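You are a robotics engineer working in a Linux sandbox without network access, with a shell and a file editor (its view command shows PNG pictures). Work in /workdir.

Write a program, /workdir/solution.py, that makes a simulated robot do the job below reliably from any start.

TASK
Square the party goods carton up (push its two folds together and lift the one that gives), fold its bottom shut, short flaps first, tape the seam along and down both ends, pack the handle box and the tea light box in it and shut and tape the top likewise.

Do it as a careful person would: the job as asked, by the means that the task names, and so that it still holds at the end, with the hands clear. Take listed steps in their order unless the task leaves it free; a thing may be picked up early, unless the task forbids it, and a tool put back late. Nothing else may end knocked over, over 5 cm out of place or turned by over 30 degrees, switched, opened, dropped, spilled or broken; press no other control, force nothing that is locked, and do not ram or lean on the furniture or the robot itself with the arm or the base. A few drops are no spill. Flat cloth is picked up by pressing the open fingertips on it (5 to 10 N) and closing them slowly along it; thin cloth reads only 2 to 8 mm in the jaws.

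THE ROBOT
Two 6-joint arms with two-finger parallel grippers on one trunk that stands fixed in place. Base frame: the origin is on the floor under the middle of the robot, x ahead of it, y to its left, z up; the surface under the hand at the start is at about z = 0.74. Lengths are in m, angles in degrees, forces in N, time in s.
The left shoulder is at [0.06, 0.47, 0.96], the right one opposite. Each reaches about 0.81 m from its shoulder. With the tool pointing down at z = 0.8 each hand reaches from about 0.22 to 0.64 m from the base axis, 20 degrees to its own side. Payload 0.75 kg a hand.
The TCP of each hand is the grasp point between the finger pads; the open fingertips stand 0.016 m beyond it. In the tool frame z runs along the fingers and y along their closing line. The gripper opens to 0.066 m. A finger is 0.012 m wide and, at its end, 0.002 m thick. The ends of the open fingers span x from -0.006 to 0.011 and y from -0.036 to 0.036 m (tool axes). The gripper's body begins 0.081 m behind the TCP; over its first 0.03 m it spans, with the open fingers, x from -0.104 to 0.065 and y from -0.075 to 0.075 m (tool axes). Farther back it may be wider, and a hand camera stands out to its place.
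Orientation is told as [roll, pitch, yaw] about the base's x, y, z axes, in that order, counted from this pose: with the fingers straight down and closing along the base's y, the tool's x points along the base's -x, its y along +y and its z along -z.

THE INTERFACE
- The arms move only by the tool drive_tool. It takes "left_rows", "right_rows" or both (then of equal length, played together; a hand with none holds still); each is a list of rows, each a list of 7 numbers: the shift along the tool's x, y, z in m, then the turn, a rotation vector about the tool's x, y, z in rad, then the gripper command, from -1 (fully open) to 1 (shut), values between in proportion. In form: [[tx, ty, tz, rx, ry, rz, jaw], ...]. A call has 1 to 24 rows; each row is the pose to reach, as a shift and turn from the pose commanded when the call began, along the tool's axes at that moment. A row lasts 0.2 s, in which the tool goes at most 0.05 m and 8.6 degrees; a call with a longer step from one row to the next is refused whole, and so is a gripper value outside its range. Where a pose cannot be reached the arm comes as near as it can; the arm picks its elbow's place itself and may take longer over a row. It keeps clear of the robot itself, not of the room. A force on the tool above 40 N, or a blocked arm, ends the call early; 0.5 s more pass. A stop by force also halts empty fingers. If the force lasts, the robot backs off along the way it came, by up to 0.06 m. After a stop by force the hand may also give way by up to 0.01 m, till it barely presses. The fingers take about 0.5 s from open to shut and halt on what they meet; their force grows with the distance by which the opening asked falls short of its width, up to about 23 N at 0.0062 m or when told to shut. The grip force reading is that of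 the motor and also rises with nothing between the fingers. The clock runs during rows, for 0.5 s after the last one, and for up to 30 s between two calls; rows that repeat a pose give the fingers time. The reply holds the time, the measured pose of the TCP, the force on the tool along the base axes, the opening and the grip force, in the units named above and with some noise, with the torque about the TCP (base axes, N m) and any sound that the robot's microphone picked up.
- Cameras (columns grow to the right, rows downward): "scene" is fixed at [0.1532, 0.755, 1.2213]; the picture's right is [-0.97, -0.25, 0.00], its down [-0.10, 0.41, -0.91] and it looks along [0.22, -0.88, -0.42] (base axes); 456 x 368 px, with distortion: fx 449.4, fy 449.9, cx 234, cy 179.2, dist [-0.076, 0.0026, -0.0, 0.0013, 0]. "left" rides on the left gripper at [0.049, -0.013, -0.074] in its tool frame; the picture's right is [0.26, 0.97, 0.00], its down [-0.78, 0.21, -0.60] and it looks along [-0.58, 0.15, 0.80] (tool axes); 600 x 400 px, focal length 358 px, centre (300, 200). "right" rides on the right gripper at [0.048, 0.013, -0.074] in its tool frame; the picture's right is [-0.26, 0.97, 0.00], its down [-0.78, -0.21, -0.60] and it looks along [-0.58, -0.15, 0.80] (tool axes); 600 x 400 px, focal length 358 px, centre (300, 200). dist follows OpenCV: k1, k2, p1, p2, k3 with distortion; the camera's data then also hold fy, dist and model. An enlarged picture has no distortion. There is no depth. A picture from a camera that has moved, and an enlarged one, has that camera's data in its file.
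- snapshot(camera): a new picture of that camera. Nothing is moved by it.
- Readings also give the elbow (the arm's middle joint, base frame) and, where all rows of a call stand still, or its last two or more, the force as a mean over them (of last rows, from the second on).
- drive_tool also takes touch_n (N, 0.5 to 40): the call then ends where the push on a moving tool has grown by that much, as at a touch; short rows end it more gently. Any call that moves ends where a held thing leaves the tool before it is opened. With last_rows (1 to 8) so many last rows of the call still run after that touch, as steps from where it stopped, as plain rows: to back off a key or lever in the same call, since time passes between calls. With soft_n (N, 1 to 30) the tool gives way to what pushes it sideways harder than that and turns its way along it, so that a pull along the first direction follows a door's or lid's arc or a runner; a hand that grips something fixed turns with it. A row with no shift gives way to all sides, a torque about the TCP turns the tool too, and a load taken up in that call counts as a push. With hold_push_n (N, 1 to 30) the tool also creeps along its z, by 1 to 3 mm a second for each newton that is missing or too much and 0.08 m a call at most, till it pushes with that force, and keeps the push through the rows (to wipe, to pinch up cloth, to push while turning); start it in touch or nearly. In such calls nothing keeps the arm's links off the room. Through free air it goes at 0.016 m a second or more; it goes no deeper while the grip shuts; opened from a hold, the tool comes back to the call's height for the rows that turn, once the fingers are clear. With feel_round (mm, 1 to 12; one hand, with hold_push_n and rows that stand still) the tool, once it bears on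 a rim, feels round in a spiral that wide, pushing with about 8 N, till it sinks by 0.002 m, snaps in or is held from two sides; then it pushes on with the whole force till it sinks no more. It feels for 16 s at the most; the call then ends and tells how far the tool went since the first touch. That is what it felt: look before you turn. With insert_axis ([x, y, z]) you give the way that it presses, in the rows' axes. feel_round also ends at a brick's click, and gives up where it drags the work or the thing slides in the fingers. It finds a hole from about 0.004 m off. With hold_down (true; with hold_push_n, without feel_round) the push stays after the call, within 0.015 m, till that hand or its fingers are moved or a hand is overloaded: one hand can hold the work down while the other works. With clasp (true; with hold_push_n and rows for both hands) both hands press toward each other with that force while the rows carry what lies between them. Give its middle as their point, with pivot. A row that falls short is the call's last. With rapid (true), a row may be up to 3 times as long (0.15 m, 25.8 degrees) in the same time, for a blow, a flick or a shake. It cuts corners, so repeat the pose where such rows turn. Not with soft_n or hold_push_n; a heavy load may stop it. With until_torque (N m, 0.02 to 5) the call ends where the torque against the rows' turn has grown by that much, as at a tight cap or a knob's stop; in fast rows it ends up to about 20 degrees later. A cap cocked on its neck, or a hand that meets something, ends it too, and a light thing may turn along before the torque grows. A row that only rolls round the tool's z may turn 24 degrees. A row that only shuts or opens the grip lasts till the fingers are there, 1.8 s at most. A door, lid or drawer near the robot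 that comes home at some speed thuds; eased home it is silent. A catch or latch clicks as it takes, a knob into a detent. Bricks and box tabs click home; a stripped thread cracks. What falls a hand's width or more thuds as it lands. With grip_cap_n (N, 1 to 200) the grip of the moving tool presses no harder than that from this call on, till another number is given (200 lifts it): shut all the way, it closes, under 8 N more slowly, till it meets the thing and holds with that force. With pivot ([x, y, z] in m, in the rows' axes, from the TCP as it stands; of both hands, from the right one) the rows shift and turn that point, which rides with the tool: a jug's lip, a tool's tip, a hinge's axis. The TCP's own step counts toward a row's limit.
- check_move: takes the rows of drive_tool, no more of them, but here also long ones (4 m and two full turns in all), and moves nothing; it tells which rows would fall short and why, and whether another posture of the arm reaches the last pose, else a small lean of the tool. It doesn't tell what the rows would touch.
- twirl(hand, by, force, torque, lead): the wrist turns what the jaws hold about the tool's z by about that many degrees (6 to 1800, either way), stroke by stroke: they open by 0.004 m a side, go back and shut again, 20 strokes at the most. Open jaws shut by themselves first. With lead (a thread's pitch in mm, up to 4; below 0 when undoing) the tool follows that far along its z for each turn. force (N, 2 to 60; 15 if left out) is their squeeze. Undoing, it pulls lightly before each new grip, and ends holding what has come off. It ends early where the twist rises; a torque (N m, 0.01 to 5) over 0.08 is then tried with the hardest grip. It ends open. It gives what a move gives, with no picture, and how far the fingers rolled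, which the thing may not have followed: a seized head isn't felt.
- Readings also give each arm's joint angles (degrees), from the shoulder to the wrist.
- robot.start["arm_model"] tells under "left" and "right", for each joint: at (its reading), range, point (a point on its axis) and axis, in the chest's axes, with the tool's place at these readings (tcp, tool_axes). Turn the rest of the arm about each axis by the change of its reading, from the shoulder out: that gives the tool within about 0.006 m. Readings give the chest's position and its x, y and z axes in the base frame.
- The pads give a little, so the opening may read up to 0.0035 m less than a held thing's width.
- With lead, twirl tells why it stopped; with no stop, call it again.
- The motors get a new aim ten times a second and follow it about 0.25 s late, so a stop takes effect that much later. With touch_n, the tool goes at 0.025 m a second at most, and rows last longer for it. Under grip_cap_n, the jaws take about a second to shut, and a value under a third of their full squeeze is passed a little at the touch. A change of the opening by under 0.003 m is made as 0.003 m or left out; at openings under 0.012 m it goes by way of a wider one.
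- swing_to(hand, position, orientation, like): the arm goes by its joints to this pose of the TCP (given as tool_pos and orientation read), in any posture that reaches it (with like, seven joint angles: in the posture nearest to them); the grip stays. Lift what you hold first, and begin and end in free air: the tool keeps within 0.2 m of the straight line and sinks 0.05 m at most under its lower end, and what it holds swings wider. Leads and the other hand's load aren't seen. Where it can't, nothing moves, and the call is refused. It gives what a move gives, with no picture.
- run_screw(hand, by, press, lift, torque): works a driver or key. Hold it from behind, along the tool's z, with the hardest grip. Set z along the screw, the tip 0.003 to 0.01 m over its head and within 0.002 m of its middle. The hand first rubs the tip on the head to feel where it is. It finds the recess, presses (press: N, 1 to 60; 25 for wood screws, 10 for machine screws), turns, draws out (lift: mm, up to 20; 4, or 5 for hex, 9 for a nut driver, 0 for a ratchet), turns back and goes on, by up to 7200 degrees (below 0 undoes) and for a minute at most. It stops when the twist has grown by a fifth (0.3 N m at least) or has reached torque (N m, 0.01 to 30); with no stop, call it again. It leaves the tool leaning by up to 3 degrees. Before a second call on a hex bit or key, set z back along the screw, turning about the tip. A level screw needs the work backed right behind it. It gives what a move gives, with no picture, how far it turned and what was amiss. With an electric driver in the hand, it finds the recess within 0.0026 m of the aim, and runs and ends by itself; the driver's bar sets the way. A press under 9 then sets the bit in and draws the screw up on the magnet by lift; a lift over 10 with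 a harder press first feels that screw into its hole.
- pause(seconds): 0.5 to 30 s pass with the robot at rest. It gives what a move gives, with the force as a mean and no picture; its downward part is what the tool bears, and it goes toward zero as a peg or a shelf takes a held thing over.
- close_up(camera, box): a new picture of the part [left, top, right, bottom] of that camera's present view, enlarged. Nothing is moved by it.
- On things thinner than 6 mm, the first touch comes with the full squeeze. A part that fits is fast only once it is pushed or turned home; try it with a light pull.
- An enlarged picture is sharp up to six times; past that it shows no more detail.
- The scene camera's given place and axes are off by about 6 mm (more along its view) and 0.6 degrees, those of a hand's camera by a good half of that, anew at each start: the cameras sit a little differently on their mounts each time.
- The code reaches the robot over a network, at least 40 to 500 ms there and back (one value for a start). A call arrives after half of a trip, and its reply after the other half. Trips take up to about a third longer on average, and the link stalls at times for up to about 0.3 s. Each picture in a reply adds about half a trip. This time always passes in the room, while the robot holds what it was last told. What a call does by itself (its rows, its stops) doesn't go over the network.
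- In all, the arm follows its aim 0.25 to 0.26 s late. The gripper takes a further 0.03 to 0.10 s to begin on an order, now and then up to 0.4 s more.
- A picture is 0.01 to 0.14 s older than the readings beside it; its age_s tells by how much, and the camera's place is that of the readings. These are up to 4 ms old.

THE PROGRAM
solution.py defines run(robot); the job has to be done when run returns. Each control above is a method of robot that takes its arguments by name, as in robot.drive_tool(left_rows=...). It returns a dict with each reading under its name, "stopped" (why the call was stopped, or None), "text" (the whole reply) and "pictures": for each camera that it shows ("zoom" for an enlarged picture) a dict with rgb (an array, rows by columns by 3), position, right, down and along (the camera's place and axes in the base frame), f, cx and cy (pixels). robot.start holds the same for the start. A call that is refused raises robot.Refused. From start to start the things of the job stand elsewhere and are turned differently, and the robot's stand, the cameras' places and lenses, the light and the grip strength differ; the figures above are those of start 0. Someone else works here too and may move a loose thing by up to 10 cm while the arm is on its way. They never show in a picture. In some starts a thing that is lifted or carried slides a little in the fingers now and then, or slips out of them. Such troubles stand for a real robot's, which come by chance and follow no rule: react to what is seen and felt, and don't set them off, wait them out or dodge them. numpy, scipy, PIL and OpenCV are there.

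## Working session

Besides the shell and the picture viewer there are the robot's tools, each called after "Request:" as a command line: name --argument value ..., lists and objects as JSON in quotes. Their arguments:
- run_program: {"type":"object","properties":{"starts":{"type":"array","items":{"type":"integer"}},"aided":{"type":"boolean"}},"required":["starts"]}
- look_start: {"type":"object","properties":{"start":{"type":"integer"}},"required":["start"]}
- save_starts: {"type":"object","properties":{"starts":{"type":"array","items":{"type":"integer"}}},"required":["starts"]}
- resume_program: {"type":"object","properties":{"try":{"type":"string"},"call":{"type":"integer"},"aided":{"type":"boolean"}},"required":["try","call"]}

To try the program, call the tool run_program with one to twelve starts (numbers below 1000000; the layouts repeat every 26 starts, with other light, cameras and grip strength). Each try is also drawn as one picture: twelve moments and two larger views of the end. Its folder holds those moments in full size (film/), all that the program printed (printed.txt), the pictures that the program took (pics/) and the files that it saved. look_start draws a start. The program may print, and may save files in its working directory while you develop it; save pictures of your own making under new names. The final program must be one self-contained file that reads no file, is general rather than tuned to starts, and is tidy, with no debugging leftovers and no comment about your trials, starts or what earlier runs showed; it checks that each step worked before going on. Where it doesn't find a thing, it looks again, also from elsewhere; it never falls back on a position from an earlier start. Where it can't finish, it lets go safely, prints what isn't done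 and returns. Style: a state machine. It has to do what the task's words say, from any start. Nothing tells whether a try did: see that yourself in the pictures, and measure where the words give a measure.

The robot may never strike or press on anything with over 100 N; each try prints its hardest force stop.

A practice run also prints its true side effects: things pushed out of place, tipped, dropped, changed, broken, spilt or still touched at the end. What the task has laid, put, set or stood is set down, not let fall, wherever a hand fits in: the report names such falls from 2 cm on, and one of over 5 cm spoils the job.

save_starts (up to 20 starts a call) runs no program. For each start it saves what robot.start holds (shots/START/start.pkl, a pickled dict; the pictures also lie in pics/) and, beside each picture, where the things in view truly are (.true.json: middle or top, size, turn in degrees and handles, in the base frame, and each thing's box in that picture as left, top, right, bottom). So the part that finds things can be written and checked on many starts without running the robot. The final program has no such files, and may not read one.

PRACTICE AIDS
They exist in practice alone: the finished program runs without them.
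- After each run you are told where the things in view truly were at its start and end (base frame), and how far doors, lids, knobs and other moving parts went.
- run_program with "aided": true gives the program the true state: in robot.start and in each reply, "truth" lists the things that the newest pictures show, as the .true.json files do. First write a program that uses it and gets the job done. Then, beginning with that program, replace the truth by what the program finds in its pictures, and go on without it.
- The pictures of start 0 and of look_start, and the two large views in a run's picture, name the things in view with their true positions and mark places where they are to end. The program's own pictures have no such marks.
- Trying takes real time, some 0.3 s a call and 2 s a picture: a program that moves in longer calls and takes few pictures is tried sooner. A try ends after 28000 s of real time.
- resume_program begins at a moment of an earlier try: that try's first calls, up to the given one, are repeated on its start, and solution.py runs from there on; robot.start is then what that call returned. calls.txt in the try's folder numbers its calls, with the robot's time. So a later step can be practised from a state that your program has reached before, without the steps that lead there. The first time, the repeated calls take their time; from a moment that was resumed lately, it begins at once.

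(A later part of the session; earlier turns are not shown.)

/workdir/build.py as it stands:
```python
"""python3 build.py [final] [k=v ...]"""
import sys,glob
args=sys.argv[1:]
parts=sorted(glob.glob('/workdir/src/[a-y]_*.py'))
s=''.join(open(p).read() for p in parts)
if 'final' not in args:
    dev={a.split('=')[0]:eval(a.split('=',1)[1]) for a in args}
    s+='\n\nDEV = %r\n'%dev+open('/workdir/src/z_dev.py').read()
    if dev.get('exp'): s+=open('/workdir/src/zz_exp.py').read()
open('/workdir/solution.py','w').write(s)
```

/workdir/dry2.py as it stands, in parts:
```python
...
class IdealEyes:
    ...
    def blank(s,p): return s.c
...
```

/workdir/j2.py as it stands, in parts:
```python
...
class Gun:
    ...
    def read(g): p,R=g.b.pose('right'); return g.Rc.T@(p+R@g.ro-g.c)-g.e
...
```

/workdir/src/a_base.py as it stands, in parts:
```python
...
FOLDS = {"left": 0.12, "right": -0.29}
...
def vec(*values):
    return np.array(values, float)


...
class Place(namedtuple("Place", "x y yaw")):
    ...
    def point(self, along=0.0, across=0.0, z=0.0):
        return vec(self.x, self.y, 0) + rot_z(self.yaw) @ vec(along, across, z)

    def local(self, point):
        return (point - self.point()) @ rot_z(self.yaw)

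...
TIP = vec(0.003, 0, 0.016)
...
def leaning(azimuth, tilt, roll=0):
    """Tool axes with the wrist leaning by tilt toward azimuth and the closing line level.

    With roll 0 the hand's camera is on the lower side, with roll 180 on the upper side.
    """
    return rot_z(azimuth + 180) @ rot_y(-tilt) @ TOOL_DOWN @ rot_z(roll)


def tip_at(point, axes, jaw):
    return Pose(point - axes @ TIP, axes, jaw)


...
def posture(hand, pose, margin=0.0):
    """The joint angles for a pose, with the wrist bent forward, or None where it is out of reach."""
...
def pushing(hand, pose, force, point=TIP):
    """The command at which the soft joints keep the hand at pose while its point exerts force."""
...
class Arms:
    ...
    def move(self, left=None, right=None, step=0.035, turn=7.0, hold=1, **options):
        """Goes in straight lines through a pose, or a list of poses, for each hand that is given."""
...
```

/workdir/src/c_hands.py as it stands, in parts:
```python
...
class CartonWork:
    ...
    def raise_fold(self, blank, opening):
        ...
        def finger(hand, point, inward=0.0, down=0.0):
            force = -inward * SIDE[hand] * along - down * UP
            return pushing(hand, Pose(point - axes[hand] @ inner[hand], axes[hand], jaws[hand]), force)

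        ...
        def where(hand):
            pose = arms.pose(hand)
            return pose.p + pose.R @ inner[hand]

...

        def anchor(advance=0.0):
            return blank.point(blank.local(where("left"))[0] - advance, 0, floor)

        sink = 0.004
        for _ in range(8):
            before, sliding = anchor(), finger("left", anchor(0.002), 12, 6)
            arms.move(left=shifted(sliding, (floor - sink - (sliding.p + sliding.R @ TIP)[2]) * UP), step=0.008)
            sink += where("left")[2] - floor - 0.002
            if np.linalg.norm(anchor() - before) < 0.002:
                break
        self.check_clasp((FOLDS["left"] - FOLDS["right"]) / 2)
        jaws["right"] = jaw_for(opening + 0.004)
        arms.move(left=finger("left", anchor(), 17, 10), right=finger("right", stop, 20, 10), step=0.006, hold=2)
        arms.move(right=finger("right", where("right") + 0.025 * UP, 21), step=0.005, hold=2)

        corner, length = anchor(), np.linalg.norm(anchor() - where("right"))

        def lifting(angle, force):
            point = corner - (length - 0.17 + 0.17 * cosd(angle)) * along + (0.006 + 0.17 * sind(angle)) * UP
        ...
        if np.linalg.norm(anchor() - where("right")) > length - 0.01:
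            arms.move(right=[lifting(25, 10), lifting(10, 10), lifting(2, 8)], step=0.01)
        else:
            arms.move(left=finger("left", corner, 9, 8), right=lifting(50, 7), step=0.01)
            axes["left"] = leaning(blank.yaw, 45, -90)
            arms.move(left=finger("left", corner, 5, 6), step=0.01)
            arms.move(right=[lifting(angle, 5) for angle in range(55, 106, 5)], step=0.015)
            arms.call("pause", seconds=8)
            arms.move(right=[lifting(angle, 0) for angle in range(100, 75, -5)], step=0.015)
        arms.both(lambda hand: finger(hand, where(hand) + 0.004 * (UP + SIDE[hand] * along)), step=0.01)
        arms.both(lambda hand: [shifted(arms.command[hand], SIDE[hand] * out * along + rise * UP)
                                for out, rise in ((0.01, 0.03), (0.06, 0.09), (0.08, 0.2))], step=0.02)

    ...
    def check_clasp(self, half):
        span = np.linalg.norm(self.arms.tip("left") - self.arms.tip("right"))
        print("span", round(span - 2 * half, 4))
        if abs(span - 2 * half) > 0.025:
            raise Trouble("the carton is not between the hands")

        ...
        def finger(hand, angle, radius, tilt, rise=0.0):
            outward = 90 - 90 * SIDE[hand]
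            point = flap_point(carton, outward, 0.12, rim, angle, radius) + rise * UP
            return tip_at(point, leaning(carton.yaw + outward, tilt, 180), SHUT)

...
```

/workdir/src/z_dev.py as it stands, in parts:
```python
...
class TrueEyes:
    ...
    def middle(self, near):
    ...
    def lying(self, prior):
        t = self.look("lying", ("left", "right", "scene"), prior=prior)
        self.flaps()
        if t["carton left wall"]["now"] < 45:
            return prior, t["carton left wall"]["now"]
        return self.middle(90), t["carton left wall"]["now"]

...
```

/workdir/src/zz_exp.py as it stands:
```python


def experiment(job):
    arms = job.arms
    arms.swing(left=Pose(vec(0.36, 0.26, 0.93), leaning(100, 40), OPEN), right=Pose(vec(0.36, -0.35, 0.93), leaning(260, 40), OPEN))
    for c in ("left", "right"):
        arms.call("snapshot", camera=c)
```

```bash
cd /workdir && tail -n +11 runs/073*/trace.txt
```

```text
[91] raise_fold:425 l (360 4 739) d(20 16 5) F(-11 28 17) w0 r (397 -413 749) d(14 -34 5) F(-6 -20 15) w18  C [ 385 -201  747] -86.0 0 lw 2.0
[93] raise_fold:426 r (397 -412 770) d(8 -30 -3) F(2 -16 -3) w21  C [ 386 -200  758] -86.0 0 lw 9.5
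[95] raise_fold:435 l (361 4 737) d(15 12 4) F(-6 16 13) w0 r (394 -384 839) d(7 -22 -3) F(1 -12 2) w23  C [ 384 -186  793] -86.0 0 lw 35.4
[97] raise_fold:441 l (361 4 737) d(10 7 5) F(-2 11 13) w0 r (392 -362 866) d(5 -18 -2) F(0 -12 4) w23  C [ 384 -175  806] -86.0 0 lw 47.7
[99] raise_fold:443 l (362 3 737) d(5 2 5) F(-4 11 10) w0  C [ 386 -174  807] -86.0 0 lw 48.2
[101] raise_fold:444 r (382 -208 900) d(7 -12 -1) F(-3 -9 1) w23  C [ 382 -122  836] -87.0 1 lw 124.8
[104] raise_fold:446 r (388 -269 909) d(2 4 3) F(6 3 7) w25  C [ 384 -136  829] -86.0 0 lw 89.8
[106] raise_fold:447 l (360 3 738) d(-1 -3 -4) F(4 -7 -5) w0 r (387 -274 910) d(-2 -1 -4) F(-2 -0 -3) w24  C [ 381 -139  828] -85.0 0 lw 87.7
[108] raise_fold:448 l (354 86 933) d(-2 -1 -8) F(1 -2 -5) w0 r (395 -352 1109) d(1 1 -5) F(-1 0 -4) w24  C [ 387 -238  824] -84.0 0 lw 70.3
[110] watch:872 l (269 171 1146) d(1 -1 -4) F(2 -1 -3) w66 r (270 -423 1151) d(2 1 -0) F(5 1 5) w65  C [ 387 -238  824] -84.0 0 lw None
[115] watch:872 l (271 121 1080) d(-1 4 9) F(1 -0 4) w66 r (274 -478 1069) d(2 1 -2) F(4 -1 4) w65  C [ 387 -238  824] -84.0 0 lw 70.3
[120] drag:358 l (344 -139 873) d(1 4 2) F(-3 10 2) w0 r (374 -413 873) d(3 -2 2) F(-1 -3 5) w0  C [ 388 -241  822] -84.0 0 lw 67.7
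[122] drag:359 l (350 -144 774) d(7 -1 8) F(-2 4 3) w0 r (373 -408 770) d(2 4 4) F(1 -1 3) w0  C [ 392 -196  758] -86.0 0 lw 10.1
[124] drag:362 l (347 -141 752) d(12 -16 47) F(-9 21 29) w0 r (370 -408 751) d(4 5 5) F(-5 -1 18) w0  C [ 391 -197  746] -86.0 0 lw 2.0
[126] drag:363 l (348 -31 754) d(2 -27 36) F(3 -11 20) w0 r (360 -302 750) d(9 -9 5) F(-5 -11 15) w0  C [390 -90 747] -89.0 1 lw 2.0
[128] drag:364 l (351 -17 760) d(-5 3 -11) F(0 -1 -5) w0 r (352 -291 765) d(-4 -1 -6) F(2 1 -6) w0  C [390 -79 750] -91.0 0 lw 4.6
[130] drag:365 l (354 -19 858) d(-2 1 -13) F(1 0 -5) w0 r (352 -290 863) d(-4 0 -8) F(1 0 -5) w0  C [390 -78 760] -91.0 0 lw 11.1
```

```bash
cd /workdir && ls runs/073_start0/pics | head -80 | tr '\n' ' '; cat mont.py; sed -n 95,112p runs/073_start0/calls.txt | cut -c1-150
```

```text
087_scene.json 087_scene.png 090_scene.json 090_scene.png 092_scene.json 092_scene.png 094_scene.json 094_scene.png 096_scene.json 096_scene.png 098_scene.json 098_scene.png 100_scene.json 100_scene.png 102_scene.json 102_scene.png 104_scene.json 104_scene.png 106_scene.json 106_scene.png 108_scene.json 108_scene.png 110_scene.json 110_scene.png 112_scene.json 112_scene.png 114_scene.json 114_scene.png 116_scene.json 116_scene.png 118_scene.json 118_scene.png 120_scene.json 120_scene.png 124_scene.json 124_scene.png 126_scene.json 126_scene.png 128_scene.json 128_scene.png 130_scene.json 130_scene.png 131_left.json 131_left.png 132_right.json 132_right.png 133_scene.json 133_scene.png 135_scene.json 135_scene.png 136_left.json 136_left.png 137_right.json 137_right.png 138_scene.json 138_scene.png 140_scene.json 140_scene.png 142_scene.json 142_scene.png 144_scene.json 144_scene.png 146_scene.json 146_scene.png 148_scene.json 148_scene.png 150_scene.json 150_scene.png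 import sys
from PIL import Image, ImageDraw
# mont.py out cols scale files...
out,cols,sc=sys.argv[1],int(sys.argv[2]),float(sys.argv[3]); fs=sys.argv[4:]
ims=[Image.open(f).convert('RGB') for f in fs]
ims=[i.resize((int(i.width*sc),int(i.height*sc)),Image.LANCZOS) for i in ims]
w=max(i.width for i in ims);h=max(i.height for i in ims)
W=Image.new('RGB',(w*cols,h*((len(ims)+cols-1)//cols)))
for k,(i,f) in enumerate(zip(ims,fs)):
    ImageDraw.Draw(i).text((3,3),f.split('/')[-1][:-4],fill=(255,255,0)); W.paste(i,((k%cols)*w,(k//cols)*h))
W.save('/workdir/view/'+out+'.png')
95 130.8 s drive_tool
96 131.0 s snapshot
97 132.9 s drive_tool
98 133.2 s snapshot
99 134.8 s drive_tool
100 135.1 s snapshot
101 138.3 s drive_tool
102 138.7 s snapshot
103 147.7 s pause
104 149.9 s drive_tool
105 150.1 s snapshot
106 151.6 s drive_tool
107 151.8 s snapshot
108 155.2 s drive_tool
109 155.4 s snapshot
110 159.7 s drive_tool
111 160.0 s snapshot
112 160.3 s snapshot
```

```bash
cd /workdir/runs/073_start0/pics && python3 ../../../mont.py a 3 1.3 118_scene.png 120_scene.png 124_scene.png 126_scene.png 128_scene.png 130_scene.png
```

```text
(no output)
```

View /workdir/view/a.png

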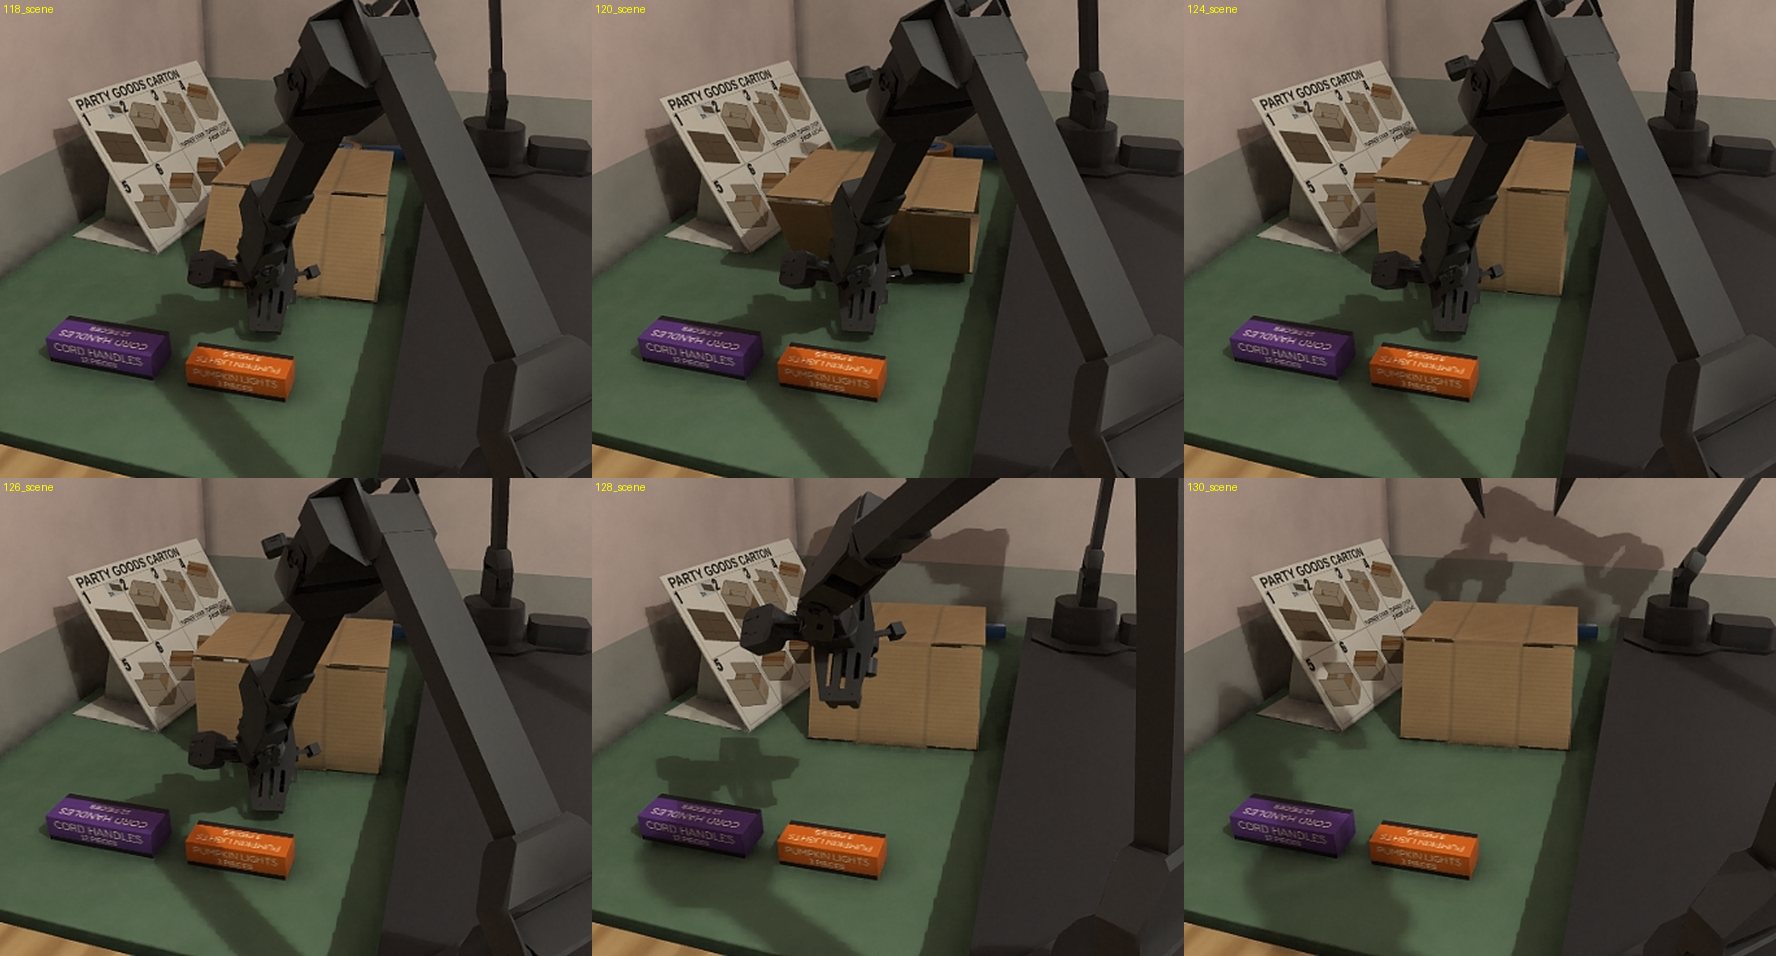

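```bash
cd /workdir && python3 - <<'E'
p='src/c_hands.py'
s=open(p).read()
s=s.replace("for angle in range(100, 75, -5)]","for angle in range(100, 45, -5)]")
s=s.replace("((0.01, 0.03), (0.06, 0.09), (0.08, 0.2))","((0.025, 0.012), (0.06, 0.09), (0.08, 0.2))")
open(p,'w').write(s)
p='src/z_dev.py'
s=open(p).read()
s=s.replace('''        if t["carton left wall"]["now"] < 45:
            return prior, t["carton left wall"]["now"]
        return self.middle(90), t["carton left wall"]["now"]''','''        angle = 180 - t["carton back wall"]["now"]
        return (prior if angle < 45 else self.middle(90)), angle''')
open(p,'w').write(s)
E
python3 build.py "resume=('069_start17',73)" "spy='scene'" states=3
```

```text
(no output)
```

Request:
resume_program --try "069_start17" --call 73 --aided true

```text
start 17: the program ran to its end; ended at 174 s after 47 calls; force stops 0; side effects: none; picture: runs/074_start17/film.png
truly, at the start (base frame, m): party goods carton middle [0.404, -0.048, 0.742], turned -80.0 degrees; handle box middle [0.32, 0.164, 0.759], turned 39.0 degrees; party goods carton inside top [0.35, -0.057, 0.828], turned -80.0 degrees; tea light box middle [0.522, 0.239, 0.758], turned -4.0 degrees; party goods carton back bottom flap middle [0.33, -0.233, 0.752], turned to 0.0 degrees (shut 90.0, open 0.0); party goods carton front bottom flap middle [0.302, -0.065, 0.742], turned to 0.0 degrees (shut 90.0, open 0.0); party goods carton left bottom flap middle [0.3, -0.03, 0.749], turned to 0.0 degrees (shut 90.0, open 0.0); party goods carton back wall middle [0.433, -0.216, 0.752], turned to 178.0 degrees (shut 90.0, open 0.0); party goods carton left wall middle [0.398, -0.014, 0.749], turned to 2.0 degrees (shut 90.0, open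 0.0); party goods carton back top flap middle [0.535, -0.198, 0.752], turned to 0.0 degrees (shut 90.0, open 0.0); party goods carton front top flap middle [0.507, -0.031, 0.742], turned to 0.0 degrees (shut 90.0, open 0.0); party goods carton left top flap middle [0.497, 0.003, 0.749], turned to 0.0 degrees (shut 90.0, open 0.0); blue tape gun middle [0.404, -0.501, 0.769], turned 10.0 degrees
truly, at the end (base frame, m): party goods carton middle [0.458, -0.14, 0.742], turned -111.0 degrees; handle box middle [0.55, 0.322, 0.759], turned 0.0 degrees; tea light box middle [0.366, 0.321, 0.758], turned 0.0 degrees; party goods carton back wall middle [0.421, -0.237, 0.88], turned to 127.6 degrees (shut 90.0, open 0.0); party goods carton back bottom flap middle [0.324, -0.201, 0.88], turned to 0.1 degrees (shut 90.0, open 0.0); party goods carton right wall middle [0.397, -0.302, 0.81], turned to 52.4 degrees (shut 90.0, open 0.0); party goods carton right bottom flap middle [0.303, -0.267, 0.81], turned to -0.0 degrees (shut 90.0, open 0.0); party goods carton back top flap middle [0.519, -0.273, 0.88], turned to 0.1 degrees (shut 90.0, open 0.0); party goods carton left wall middle [0.482, -0.075, 0.812], turned to 52.4 degrees (shut 90.0, open 0.0); party goods carton left bottom flap middle [0.389, -0.04, 0.812], turned to 0.0 degrees (shut 90.0, open 0.0); party goods carton left top flap middle [0.576, -0.11, 0.812], turned to 0.0 degrees (shut 90.0, open 0.0); blue tape gun middle [0.404, -0.501, 0.769], turned 10.0 degrees; party goods carton front bottom flap middle [0.361, -0.103, 0.742], turned to 0.9 degrees (shut 90.0, open 0.0); carton leaflet middle [0.764, -0.135, 0.873], turned -90.0 degrees
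truly, parts that move: party goods carton back bottom flap turns from 90 (shut) to 0 (open) degrees: 0 at the start, 0 to 0.1 on the way, 0.1 at the end; party goods carton front bottom flap turns from 90 (shut) to 0 (open) degrees: 0 at the start, 0 to 1.3 on the way, 0.9 at the end; party goods carton left bottom flap turns from 90 (shut) to 0 (open) degrees: 0 at the start, 0 to 0 on the way, 0 at the end; party goods carton back wall turns from 90 (shut) to 0 (open) degrees: 178 at the start, 62.6 to 178 on the way, 127.6 at the end; party goods carton left wall turns from 90 (shut) to 0 (open) degrees: 2 at the start, 2 to 117.4 on the way, 52.4 at the end; party goods carton back top flap turns from 90 (shut) to 0 (open) degrees: 0 at the start, 0 to 0.1 on the way, 0.1 at the end; party goods carton front top flap turns from 90 (shut) to 0 (open) degrees: 0 at the start, 0 to 1.1 on the way, 1 at the end; party goods carton left top flap turns from 90 (shut) to 0 (open) degrees: 0 at the start, 0 to 0 on the way, 0 at the end
== [74] square_up t=109
span 0.0127
gave 0.01461064977417742
== [113] stand_up t=163
    C [0.458, -0.14, 0.742] -111.0 0 bbf=0 btf=0 bw=128 fbf=0 ftf=0 lbf=0 ltf=0 lw=2 rbf=-0 rtf=-0 rw=52
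TROUBLE the left hand cannot reach [ 0.493 -0.006  0.85 ] [('stand_up', 940), ('roll', 476), ('both', 291)]
left [0.5016 0.0218 1.0464] [27.0, 55.0, 0.0, 41.9, 90.5, 84.5, -51.5] [-9.7, 6.2, 0.3]
right [ 0.3452 -0.3854  1.047 ] [-25.5, -4.8, 0.0, 141.7, 86.6, 93.9, -92.0] [1.0, -0.8, 3.1]
```

```bash
cd /workdir && cat runs/074*/trace.txt | cut -c1-170
```

```text
[75] raise_fold:404 l (390 147 875) d(-0 -3 5) F(2 -1 3) w0 r (389 -304 878) d(-1 1 3) F(-2 0 2) w20  C [390 -73 747] -90.0 0 lw 2.0
[77] raise_fold:405 l (392 146 766) d(2 -4 6) F(1 -0 4) w0 r (394 -302 769) d(4 2 4) F(1 -0 4) w20  C [390 -73 747] -90.0 0 lw 2.0
[79] raise_fold:409 l (386 150 738) d(1 -4 5) F(-0 0 3) w0 r (391 -302 749) d(5 4 7) F(-2 -4 12) w19  C [390 -73 747] -90.0 0 lw 2.0
[81] raise_fold:409 l (386 150 738) d(1 -4 7) F(-2 2 8) w0  C [390 -73 747] -90.0 0 lw 2.0
[83] raise_fold:409 l (386 150 738) d(1 -4 10) F(-7 9 17) w0  C [390 -73 747] -90.0 0 lw 2.0
[85] raise_fold:411 r (391 -303 749) d(6 2 7) F(-1 -3 11) w19  C [390 -73 747] -90.0 0 lw 2.0
[87] raise_fold:419 l (385 142 738) d(10 10 4) F(-4 13 14) w0  C [390 -73 747] -90.0 0 lw 2.0
[89] raise_fold:419 l (373 124 738) d(-2 0 2) F(-5 4 2) w0  C [390 -84 747] -90.0 0 lw 2.0
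[91] raise_fold:419 l (382 120 740) d(8 14 2) F(-9 16 9) w0  C [393 -87 747] -91.0 0 lw 2.0
[93] raise_fold:419 l (384 119 739) d(11 17 2) F(-9 20 11) w0  C [394 -88 747] -91.0 0 lw 2.0
[95] raise_fold:425 l (385 119 739) d(19 22 5) F(-8 22 14) w0 r (391 -303 749) d(16 -27 3) F(-5 -20 11) w18  C [394 -87 747] -91.0 0 lw 2.0
[97] raise_fold:426 r (390 -302 769) d(10 -28 -8) F(2 -17 -5) w21  C [394 -86 757] -91.0 1 lw 7.7
[99] raise_fold:435 l (387 120 737) d(16 17 4) F(-4 15 11) w0 r (390 -275 838) d(9 -21 -5) F(-2 -13 1) w22  C [396 -72 792] -91.0 0 lw 34.1
[101] raise_fold:441 l (387 119 737) d(11 11 4) F(-4 13 10) w0 r (391 -252 865) d(7 -18 -3) F(0 -11 3) w23  C [396 -62 806] -91.0 0 lw 46.6
[103] raise_fold:443 l (391 120 736) d(9 6 3) F(1 7 4) w0  C [399 -59 806] -92.0 0 lw 47.2
[105] raise_fold:444 r (392 -99 901) d(8 -14 1) F(-5 -12 2) w23  C [401   1 830] -93.0 2 lw 115.3
[108] raise_fold:446 r (396 -247 877) d(6 -4 8) F(-0 -4 9) w23  C [416 -64 811] -96.0 0 lw 52.5
[110] raise_fold:447 l (382 114 737) d(-1 -3 -4) F(6 -3 -7) w0 r (393 -249 880) d(-2 2 -1) F(-4 -0 -2) w24  C [414 -66 813] -97.0 1 lw 51.9
[112] raise_fold:448 l (382 195 934) d(-2 -2 -7) F(-1 -1 -4) w0 r (395 -332 1074) d(-0 -1 -7) F(1 0 -4) w24  C [ 440 -188  811] -111.0 0 lw 52.4
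[114] watch:872 l (284 280 1147) d(1 -0 -4) F(0 -0 -4) w66 r (283 -318 1147) d(1 -2 -4) F(1 1 -4) w66  C [ 440 -188  811] -111.0 0 lw None
[119] roll:475 l (494 8 1044) d(-2 -0 1) F(-10 6 0) w66 r (349 -370 1045) d(-1 2 2) F(1 -1 3) w66  C [ 440 -188  811] -111.0 0 lw 52.4
```

```bash
cd /workdir && python3 build.py "resume=('069_start17',73)" "spy='right'" states=1
```

```text
(no output)
```

Request:
resume_program --try "069_start17" --call 73 --aided true

```text
start 17: the program ran to its end; ended at 124 s after 15 calls; force stops 1, the hardest at 40 N; side effects: none; picture: runs/075_start17/film.png
truly, at the start (base frame, m): party goods carton middle [0.404, -0.048, 0.742], turned -80.0 degrees; handle box middle [0.32, 0.164, 0.759], turned 39.0 degrees; party goods carton inside top [0.35, -0.057, 0.828], turned -80.0 degrees; tea light box middle [0.522, 0.239, 0.758], turned -4.0 degrees; party goods carton back bottom flap middle [0.33, -0.233, 0.752], turned to 0.0 degrees (shut 90.0, open 0.0); party goods carton front bottom flap middle [0.302, -0.065, 0.742], turned to 0.0 degrees (shut 90.0, open 0.0); party goods carton left bottom flap middle [0.3, -0.03, 0.749], turned to 0.0 degrees (shut 90.0, open 0.0); party goods carton back wall middle [0.433, -0.216, 0.752], turned to 178.0 degrees (shut 90.0, open 0.0); party goods carton left wall middle [0.398, -0.014, 0.749], turned to 2.0 degrees (shut 90.0, open 0.0); party goods carton back top flap middle [0.535, -0.198, 0.752], turned to 0.0 degrees (shut 90.0, open 0.0); party goods carton front top flap middle [0.507, -0.031, 0.742], turned to 0.0 degrees (shut 90.0, open 0.0); party goods carton left top flap middle [0.497, 0.003, 0.749], turned to 0.0 degrees (shut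 90.0, open 0.0); blue tape gun middle [0.404, -0.501, 0.769], turned 10.0 degrees
truly, at the end (base frame, m): party goods carton middle [0.39, 0.012, 0.742], turned -90.0 degrees; handle box middle [0.55, 0.322, 0.759], turned 0.0 degrees; party goods carton inside top [0.336, 0.012, 0.828], turned -90.0 degrees; tea light box middle [0.366, 0.321, 0.758], turned 0.0 degrees; party goods carton left wall middle [0.391, 0.047, 0.749], turned to 2.0 degrees (shut 90.0, open 0.0); party goods carton right wall middle [0.389, -0.194, 0.745], turned to 2.0 degrees (shut 90.0, open 0.0); party goods carton left top flap middle [0.49, 0.046, 0.749], turned to 0.0 degrees (shut 90.0, open 0.0); party goods carton left bottom flap middle [0.291, 0.047, 0.749], turned to 0.0 degrees (shut 90.0, open 0.0); party goods carton back wall middle [0.389, -0.158, 0.752], turned to 178.0 degrees (shut 90.0, open 0.0); party goods carton right top flap middle [0.489, -0.194, 0.745], turned to -0.0 degrees (shut 90.0, open 0.0); party goods carton front top flap middle [0.494, 0.011, 0.742], turned to 0.0 degrees (shut 90.0, open 0.0); party goods carton front bottom flap middle [0.286, 0.012, 0.742], turned to 0.1 degrees (shut 90.0, open 0.0); party goods carton back bottom flap middle [0.285, -0.158, 0.752], turned to 0.0 degrees (shut 90.0, open 0.0); party goods carton back top flap middle [0.493, -0.159, 0.752], turned to 0.0 degrees (shut 90.0, open 0.0); blue tape gun middle [0.404, -0.501, 0.769], turned 10.0 degrees; carton leaflet middle [0.764, -0.135, 0.873], turned -90.0 degrees
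truly, parts that move: party goods carton back bottom flap turns from 90 (shut) to 0 (open) degrees: 0 at the start, 0 to 0 on the way, 0 at the end; party goods carton front bottom flap turns from 90 (shut) to 0 (open) degrees: 0 at the start, 0 to 0.1 on the way, 0.1 at the end; party goods carton left bottom flap turns from 90 (shut) to 0 (open) degrees: 0 at the start, 0 to 0 on the way, 0 at the end; party goods carton back wall turns from 90 (shut) to 0 (open) degrees: 178 at the start, 178 to 178 on the way, 178 at the end; party goods carton left wall turns from 90 (shut) to 0 (open) degrees: 2 at the start, 2 to 2 on the way, 2 at the end; party goods carton back top flap turns from 90 (shut) to 0 (open) degrees: 0 at the start, 0 to 0 on the way, 0 at the end; party goods carton front top flap turns from 90 (shut) to 0 (open) degrees: 0 at the start, 0 to 0 on the way, 0 at the end; party goods carton left top flap turns from 90 (shut) to 0 (open) degrees: 0 at the start, 0 to 0 on the way, 0 at the end
== [74] square_up t=109
TROUBLE stopped in row 5 (left hand): the force on the tool passed its limit at 40 N (the readings are from after the stop) [('square_up', 932), ('raise_fold', 419), ('move', 275), ('_traced', 1140)]
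left [0.3891 0.1535 0.7515] [33.3, 35.5, 0.0, 108.9, 54.5, 30.8, -13.1] [0.6, -2.3, -1.0]
right [ 0.3936 -0.3106  0.7632] [10.1, 27.8, 0.0, 122.9, 54.6, 37.2, -35.8] [-0.3, 0.5, 4.0]
```

```bash
cd /workdir/runs/075_start17/pics && ls *right.png | tr '\n' ' '; python3 ../../../mont.py a 3 1.0 $(ls *right.png | tail -9)
```

```text
094_right.png 097_right.png 099_right.png 101_right.png 103_right.png 106_right.png 108_right.png 
```

View /workdir/view/a.png

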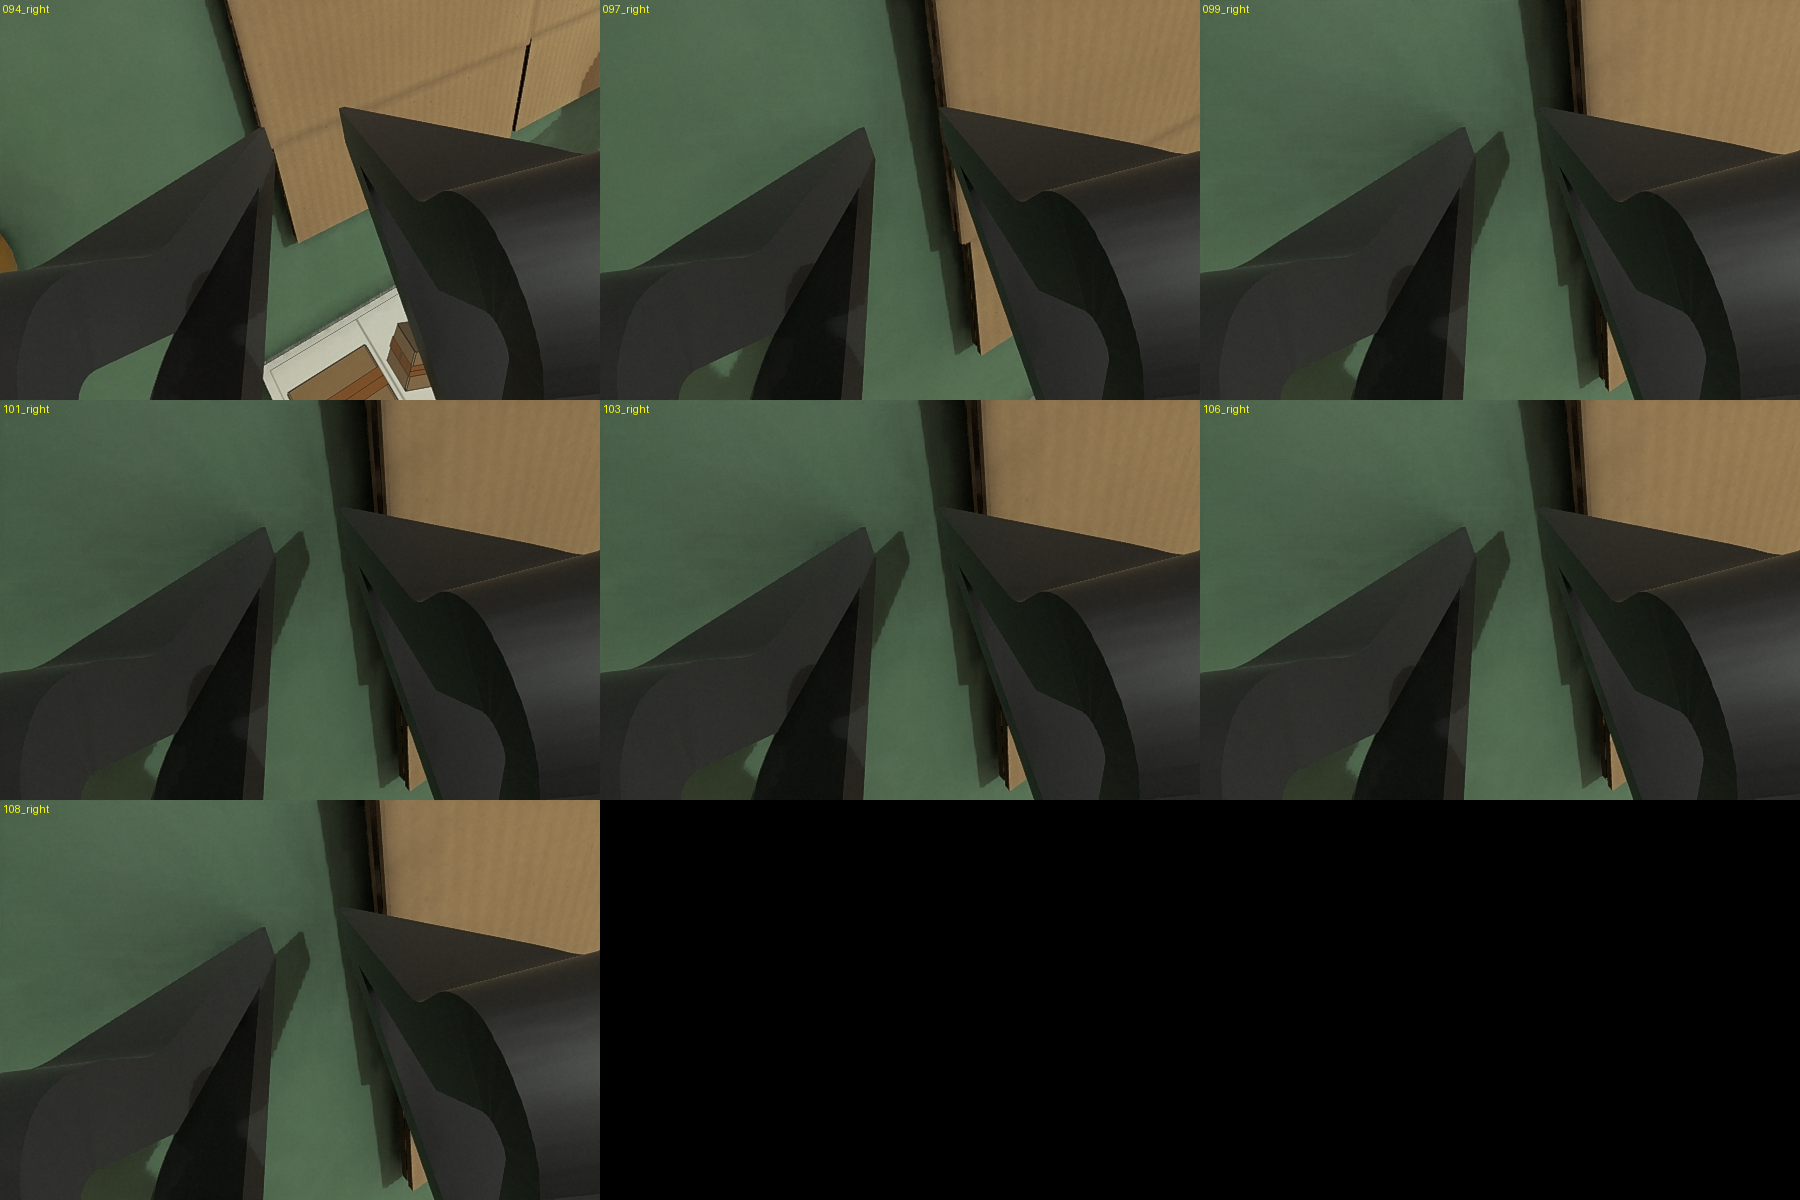

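```bash
cd /workdir && cat runs/075*/trace.txt | cut -c1-200; python3 - <<'E'
import sys; sys.path.insert(0,'/workdir')
exec(open('/workdir/src/a_base.py').read())
np.set_printoptions(precision=2,suppress=True)
for x,y in ((0.39,0.15),(0.36,0.04),(0.39,0.05),(0.42,0.15),(0.45,0.15)):
  for tilt in (29,15,5):
    pose=tip_at(vec(x,y,0.74),leaning(90,tilt,-90),1)
    q=posture('left',pose)
    if q is None: print(x,y,tilt,None); continue
    def tp(p): return p.p+p.R@TIP
    C=np.array([(tp(pushing('left',pose,e))-tp(pose))*1e3 for e in np.eye(3)])
    print(x,y,tilt,q.round(0),'K',np.linalg.inv(C).round(2).tolist())
E
```

```text
[75] raise_fold:404 l (390 147 875) d(-0 -3 5) F(1 -1 3) w0 r (390 -304 879) d(0 1 4) F(1 0 3) w20  C [390 -73 747] -90.0 0 lw 2.0
[77] raise_fold:405 l (392 146 766) d(2 -4 6) F(1 0 4) w0 r (394 -302 770) d(4 2 5) F(1 -0 3) w20  C [390 -73 747] -90.0 0 lw 2.0
[79] raise_fold:409 l (387 149 739) d(1 -4 5) F(-3 2 3) w0 r (390 -303 749) d(5 3 7) F(-2 -4 14) w19  C [390 -73 747] -90.0 0 lw 2.0
[81] raise_fold:409 l (386 150 738) d(1 -3 7) F(-4 3 8) w0  C [390 -73 747] -90.0 0 lw 2.0
[83] raise_fold:409 l (386 150 738) d(1 -4 10) F(-8 9 18) w0  C [390 -73 747] -90.0 0 lw 2.0
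[85] raise_fold:411 r (391 -303 749) d(6 2 7) F(-1 -2 12) w19  C [390 -73 747] -90.0 0 lw 2.0
[87] raise_fold:419 l (386 146 738) d(11 14 4) F(1 -2 -1) w0 stopped in row 5 (left hand): the force on the tool passed its limit at 40 N (the readings are from after the stop); the commanded pose is 
0.39 0.15 29 [ 33.  35. 109.  54.  30. -13.] K [[1.9, -1.56, -1.73], [-1.55, 1.99, 1.7], [-1.72, 1.7, 2.66]]
0.39 0.15 15 [ 38.  35. 102.  21.  35.  22.] K [[1.85, -1.46, -1.64], [-1.45, 1.83, 1.6], [-1.63, 1.6, 2.55]]
0.39 0.15 5 [42. 38. 96.  5. 43. 38.] K [[1.84, -1.43, -1.57], [-1.41, 1.76, 1.52], [-1.57, 1.52, 2.45]]
0.36 0.04 29 [47. 41. 97. 45. 28. 10.] K [[1.52, -1.81, -1.43], [-1.8, 2.97, 2.07], [-1.42, 2.07, 2.24]]
0.36 0.04 15 [51. 43. 86. 15. 40. 41.] K [[1.49, -1.73, -1.35], [-1.72, 2.79, 1.93], [-1.34, 1.94, 2.13]]
0.36 0.04 5 [54. 47. 76.  4. 53. 51.] K [[1.51, -1.75, -1.32], [-1.74, 2.79, 1.88], [-1.31, 1.88, 2.06]]
0.39 0.05 29 [43. 42. 93. 43. 31.  9.] K [[1.76, -1.93, -1.54], [-1.92, 2.81, 1.98], [-1.53, 1.98, 2.17]]
0.39 0.05 15 [48. 45. 82. 15. 43. 37.] K [[1.74, -1.87, -1.47], [-1.85, 2.67, 1.87], [-1.46, 1.87, 2.07]]
0.39 0.05 5 [50. 49. 73.  4. 55. 48.] K [[1.77, -1.9, -1.45], [-1.89, 2.69, 1.83], [-1.44, 1.83, 2.01]]
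0.42 0.15 29 [ 31.  38. 103.  49.  34.  -9.] K [[2.11, -1.64, -1.78], [-1.63, 1.88, 1.6], [-1.77, 1.6, 2.46]]
0.42 0.15 15 [36. 39. 96. 20. 39. 21.] K [[2.07, -1.56, -1.7], [-1.55, 1.76, 1.51], [-1.69, 1.52, 2.36]]
0.42 0.15 5 [40. 41. 89.  5. 47. 36.] K [[2.06, -1.54, -1.64], [-1.53, 1.71, 1.46], [-1.64, 1.46, 2.29]]
0.45 0.15 29 [29. 41. 96. 45. 37. -6.] K [[2.36, -1.74, -1.83], [-1.72, 1.79, 1.51], [-1.82, 1.52, 2.28]]
0.45 0.15 15 [34. 42. 88. 19. 43. 21.] K [[2.33, -1.67, -1.77], [-1.66, 1.7, 1.45], [-1.76, 1.45, 2.2]]
0.45 0.15 5 [37. 44. 82.  5. 51. 34.] K [[2.34, -1.67, -1.73], [-1.66, 1.68, 1.41], [-1.72, 1.41, 2.14]]
```

```bash
cd /workdir && python3 - <<'E'
p='src/c_hands.py'
s=open(p).read()
old=s[s.index("        def anchor(advance=0.0):"):s.index("        self.check_clasp((FOLDS")]
new='''        def anchor():
            return blank.point(blank.local(where("left"))[0], 0, floor)

        down, track = 6.5, [anchor()]
        while len(track) < 3 or (len(track) < 10 and np.linalg.norm(track[-1] - track[-3]) > 0.003):
            arms.move(left=finger("left", anchor(), 15, down), step=0.008)
            down = float(np.clip(down + 800 * (where("left")[2] - floor - 0.002), 3, 10))
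            track.append(anchor())
'''
s=s.replace(old,new)
open(p,'w').write(s)
E
python3 build.py "resume=('069_start17',73)" "spy='right'" states=1
```

```text
(no output)
```

Request:
resume_program --try "069_start17" --call 73 --aided true

```text
start 17: the program ran to its end; ended at 164 s after 40 calls; force stops 0; side effects: none; picture: runs/076_start17/film.png
truly, at the start (base frame, m): party goods carton middle [0.404, -0.048, 0.742], turned -80.0 degrees; handle box middle [0.32, 0.164, 0.759], turned 39.0 degrees; party goods carton inside top [0.35, -0.057, 0.828], turned -80.0 degrees; tea light box middle [0.522, 0.239, 0.758], turned -4.0 degrees; party goods carton back bottom flap middle [0.33, -0.233, 0.752], turned to 0.0 degrees (shut 90.0, open 0.0); party goods carton front bottom flap middle [0.302, -0.065, 0.742], turned to 0.0 degrees (shut 90.0, open 0.0); party goods carton left bottom flap middle [0.3, -0.03, 0.749], turned to 0.0 degrees (shut 90.0, open 0.0); party goods carton back wall middle [0.433, -0.216, 0.752], turned to 178.0 degrees (shut 90.0, open 0.0); party goods carton left wall middle [0.398, -0.014, 0.749], turned to 2.0 degrees (shut 90.0, open 0.0); party goods carton back top flap middle [0.535, -0.198, 0.752], turned to 0.0 degrees (shut 90.0, open 0.0); party goods carton front top flap middle [0.507, -0.031, 0.742], turned to 0.0 degrees (shut 90.0, open 0.0); party goods carton left top flap middle [0.497, 0.003, 0.749], turned to 0.0 degrees (shut 90.0, open 0.0); blue tape gun middle [0.404, -0.501, 0.769], turned 10.0 degrees
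truly, at the end (base frame, m): party goods carton middle [0.461, -0.133, 0.742], turned -111.0 degrees; handle box middle [0.55, 0.322, 0.759], turned 0.0 degrees; party goods carton inside top [0.41, -0.114, 0.828], turned -111.0 degrees; tea light box middle [0.366, 0.321, 0.758], turned 0.0 degrees; party goods carton back wall middle [0.425, -0.226, 0.883], turned to 125.9 degrees (shut 90.0, open 0.0); party goods carton back top flap middle [0.522, -0.263, 0.883], turned to 0.2 degrees (shut 90.0, open 0.0); party goods carton back bottom flap middle [0.328, -0.189, 0.883], turned to 0.1 degrees (shut 90.0, open 0.0); party goods carton left bottom flap middle [0.393, -0.03, 0.814], turned to -0.0 degrees (shut 90.0, open 0.0); party goods carton right wall middle [0.4, -0.293, 0.811], turned to 54.1 degrees (shut 90.0, open 0.0); party goods carton right top flap middle [0.493, -0.329, 0.811], turned to -0.1 degrees (shut 90.0, open 0.0); party goods carton right bottom flap middle [0.306, -0.258, 0.811], turned to -0.0 degrees (shut 90.0, open 0.0); party goods carton left wall middle [0.486, -0.066, 0.814], turned to 54.1 degrees (shut 90.0, open 0.0); blue tape gun middle [0.404, -0.501, 0.769], turned 10.0 degrees; party goods carton front bottom flap middle [0.364, -0.096, 0.742], turned to 0.9 degrees (shut 90.0, open 0.0); party goods carton left top flap middle [0.58, -0.102, 0.814], turned to -0.0 degrees (shut 90.0, open 0.0); party goods carton front top flap middle [0.558, -0.17, 0.743], turned to 1.0 degrees (shut 90.0, open 0.0)
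truly, parts that move: party goods carton back bottom flap turns from 90 (shut) to 0 (open) degrees: 0 at the start, 0 to 0.1 on the way, 0.1 at the end; party goods carton front bottom flap turns from 90 (shut) to 0 (open) degrees: 0 at the start, 0 to 1.2 on the way, 0.9 at the end; party goods carton left bottom flap turns from 90 (shut) to 0 (open) degrees: 0 at the start, 0 to 0 on the way, -0 at the end; party goods carton back wall turns from 90 (shut) to 0 (open) degrees: 178 at the start, 62 to 178 on the way, 125.9 at the end; party goods carton left wall turns from 90 (shut) to 0 (open) degrees: 2 at the start, 2 to 118 on the way, 54.1 at the end; party goods carton back top flap turns from 90 (shut) to 0 (open) degrees: 0 at the start, 0 to 0.2 on the way, 0.2 at the end; party goods carton front top flap turns from 90 (shut) to 0 (open) degrees: 0 at the start, 0 to 1.1 on the way, 1 at the end; party goods carton left top flap turns from 90 (shut) to 0 (open) degrees: 0 at the start, 0 to 0 on the way, -0 at the end
== [74] square_up t=109
span 0.0123
gave 0.014803399313841559
```

```bash
cd /workdir/runs/076_start17/pics && tail -n +6 ../trace.txt | cut -c1-170; python3 ../../../mont.py a 3 0.9 $(ls *right.png | tail -9)
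```

```text
[85] raise_fold:411 r (391 -303 749) d(6 2 7) F(-1 -2 12) w19  C [390 -73 747] -90.0 0 lw 2.0
[87] raise_fold:418 l (368 128 739) d(-4 -1 1) F(-3 3 2) w0  C [389 -79 747] -89.0 0 lw 2.0
[89] raise_fold:418 l (377 120 739) d(6 12 1) F(-6 12 5) w0  C [392 -86 747] -91.0 0 lw 2.0
[91] raise_fold:418 l (383 118 740) d(12 19 1) F(-10 18 9) w0  C [395 -88 747] -91.0 0 lw 2.0
[93] raise_fold:418 l (385 117 740) d(14 21 1) F(-8 20 8) w0  C [396 -89 747] -91.0 0 lw 2.0
[95] raise_fold:423 l (386 118 739) d(20 22 5) F(-7 22 14) w0 r (391 -305 749) d(16 -28 3) F(-2 -19 12) w18  C [396 -88 747] -92.0 0 lw 2.1
[97] raise_fold:424 r (389 -304 769) d(10 -29 -8) F(2 -17 -6) w22  C [396 -88 757] -92.0 1 lw 6.5
[99] raise_fold:433 l (386 119 737) d(15 17 3) F(-5 17 12) w0 r (390 -276 838) d(8 -21 -6) F(-1 -12 -1) w23  C [397 -74 792] -92.0 0 lw 34.2
[101] raise_fold:439 l (386 119 737) d(10 11 4) F(-7 13 10) w0 r (391 -252 866) d(7 -16 -2) F(0 -10 1) w23  C [398 -62 806] -91.0 0 lw 46.9
[103] raise_fold:441 l (390 118 736) d(9 5 3) F(-0 7 5) w0  C [400 -60 806] -93.0 0 lw 47.4
[105] raise_fold:442 r (392 -101 902) d(8 -14 2) F(-6 -12 2) w23  C [402  -2 830] -93.0 2 lw 115.4
[108] raise_fold:444 r (395 -248 878) d(5 -3 9) F(-1 -6 10) w24  C [417 -66 812] -97.0 0 lw 53.0
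[110] raise_fold:445 l (381 113 737) d(-1 -3 -4) F(6 -3 -6) w0 r (392 -250 880) d(-3 2 -2) F(-2 -0 -3) w24  C [415 -68 813] -97.0 1 lw 51.7
[112] raise_fold:446 l (381 193 933) d(-2 -2 -7) F(1 -1 -5) w0 r (395 -332 1076) d(-1 -0 -7) F(1 0 -4) w24  C [ 443 -180  812] -111.0 0 lw 54.1
```

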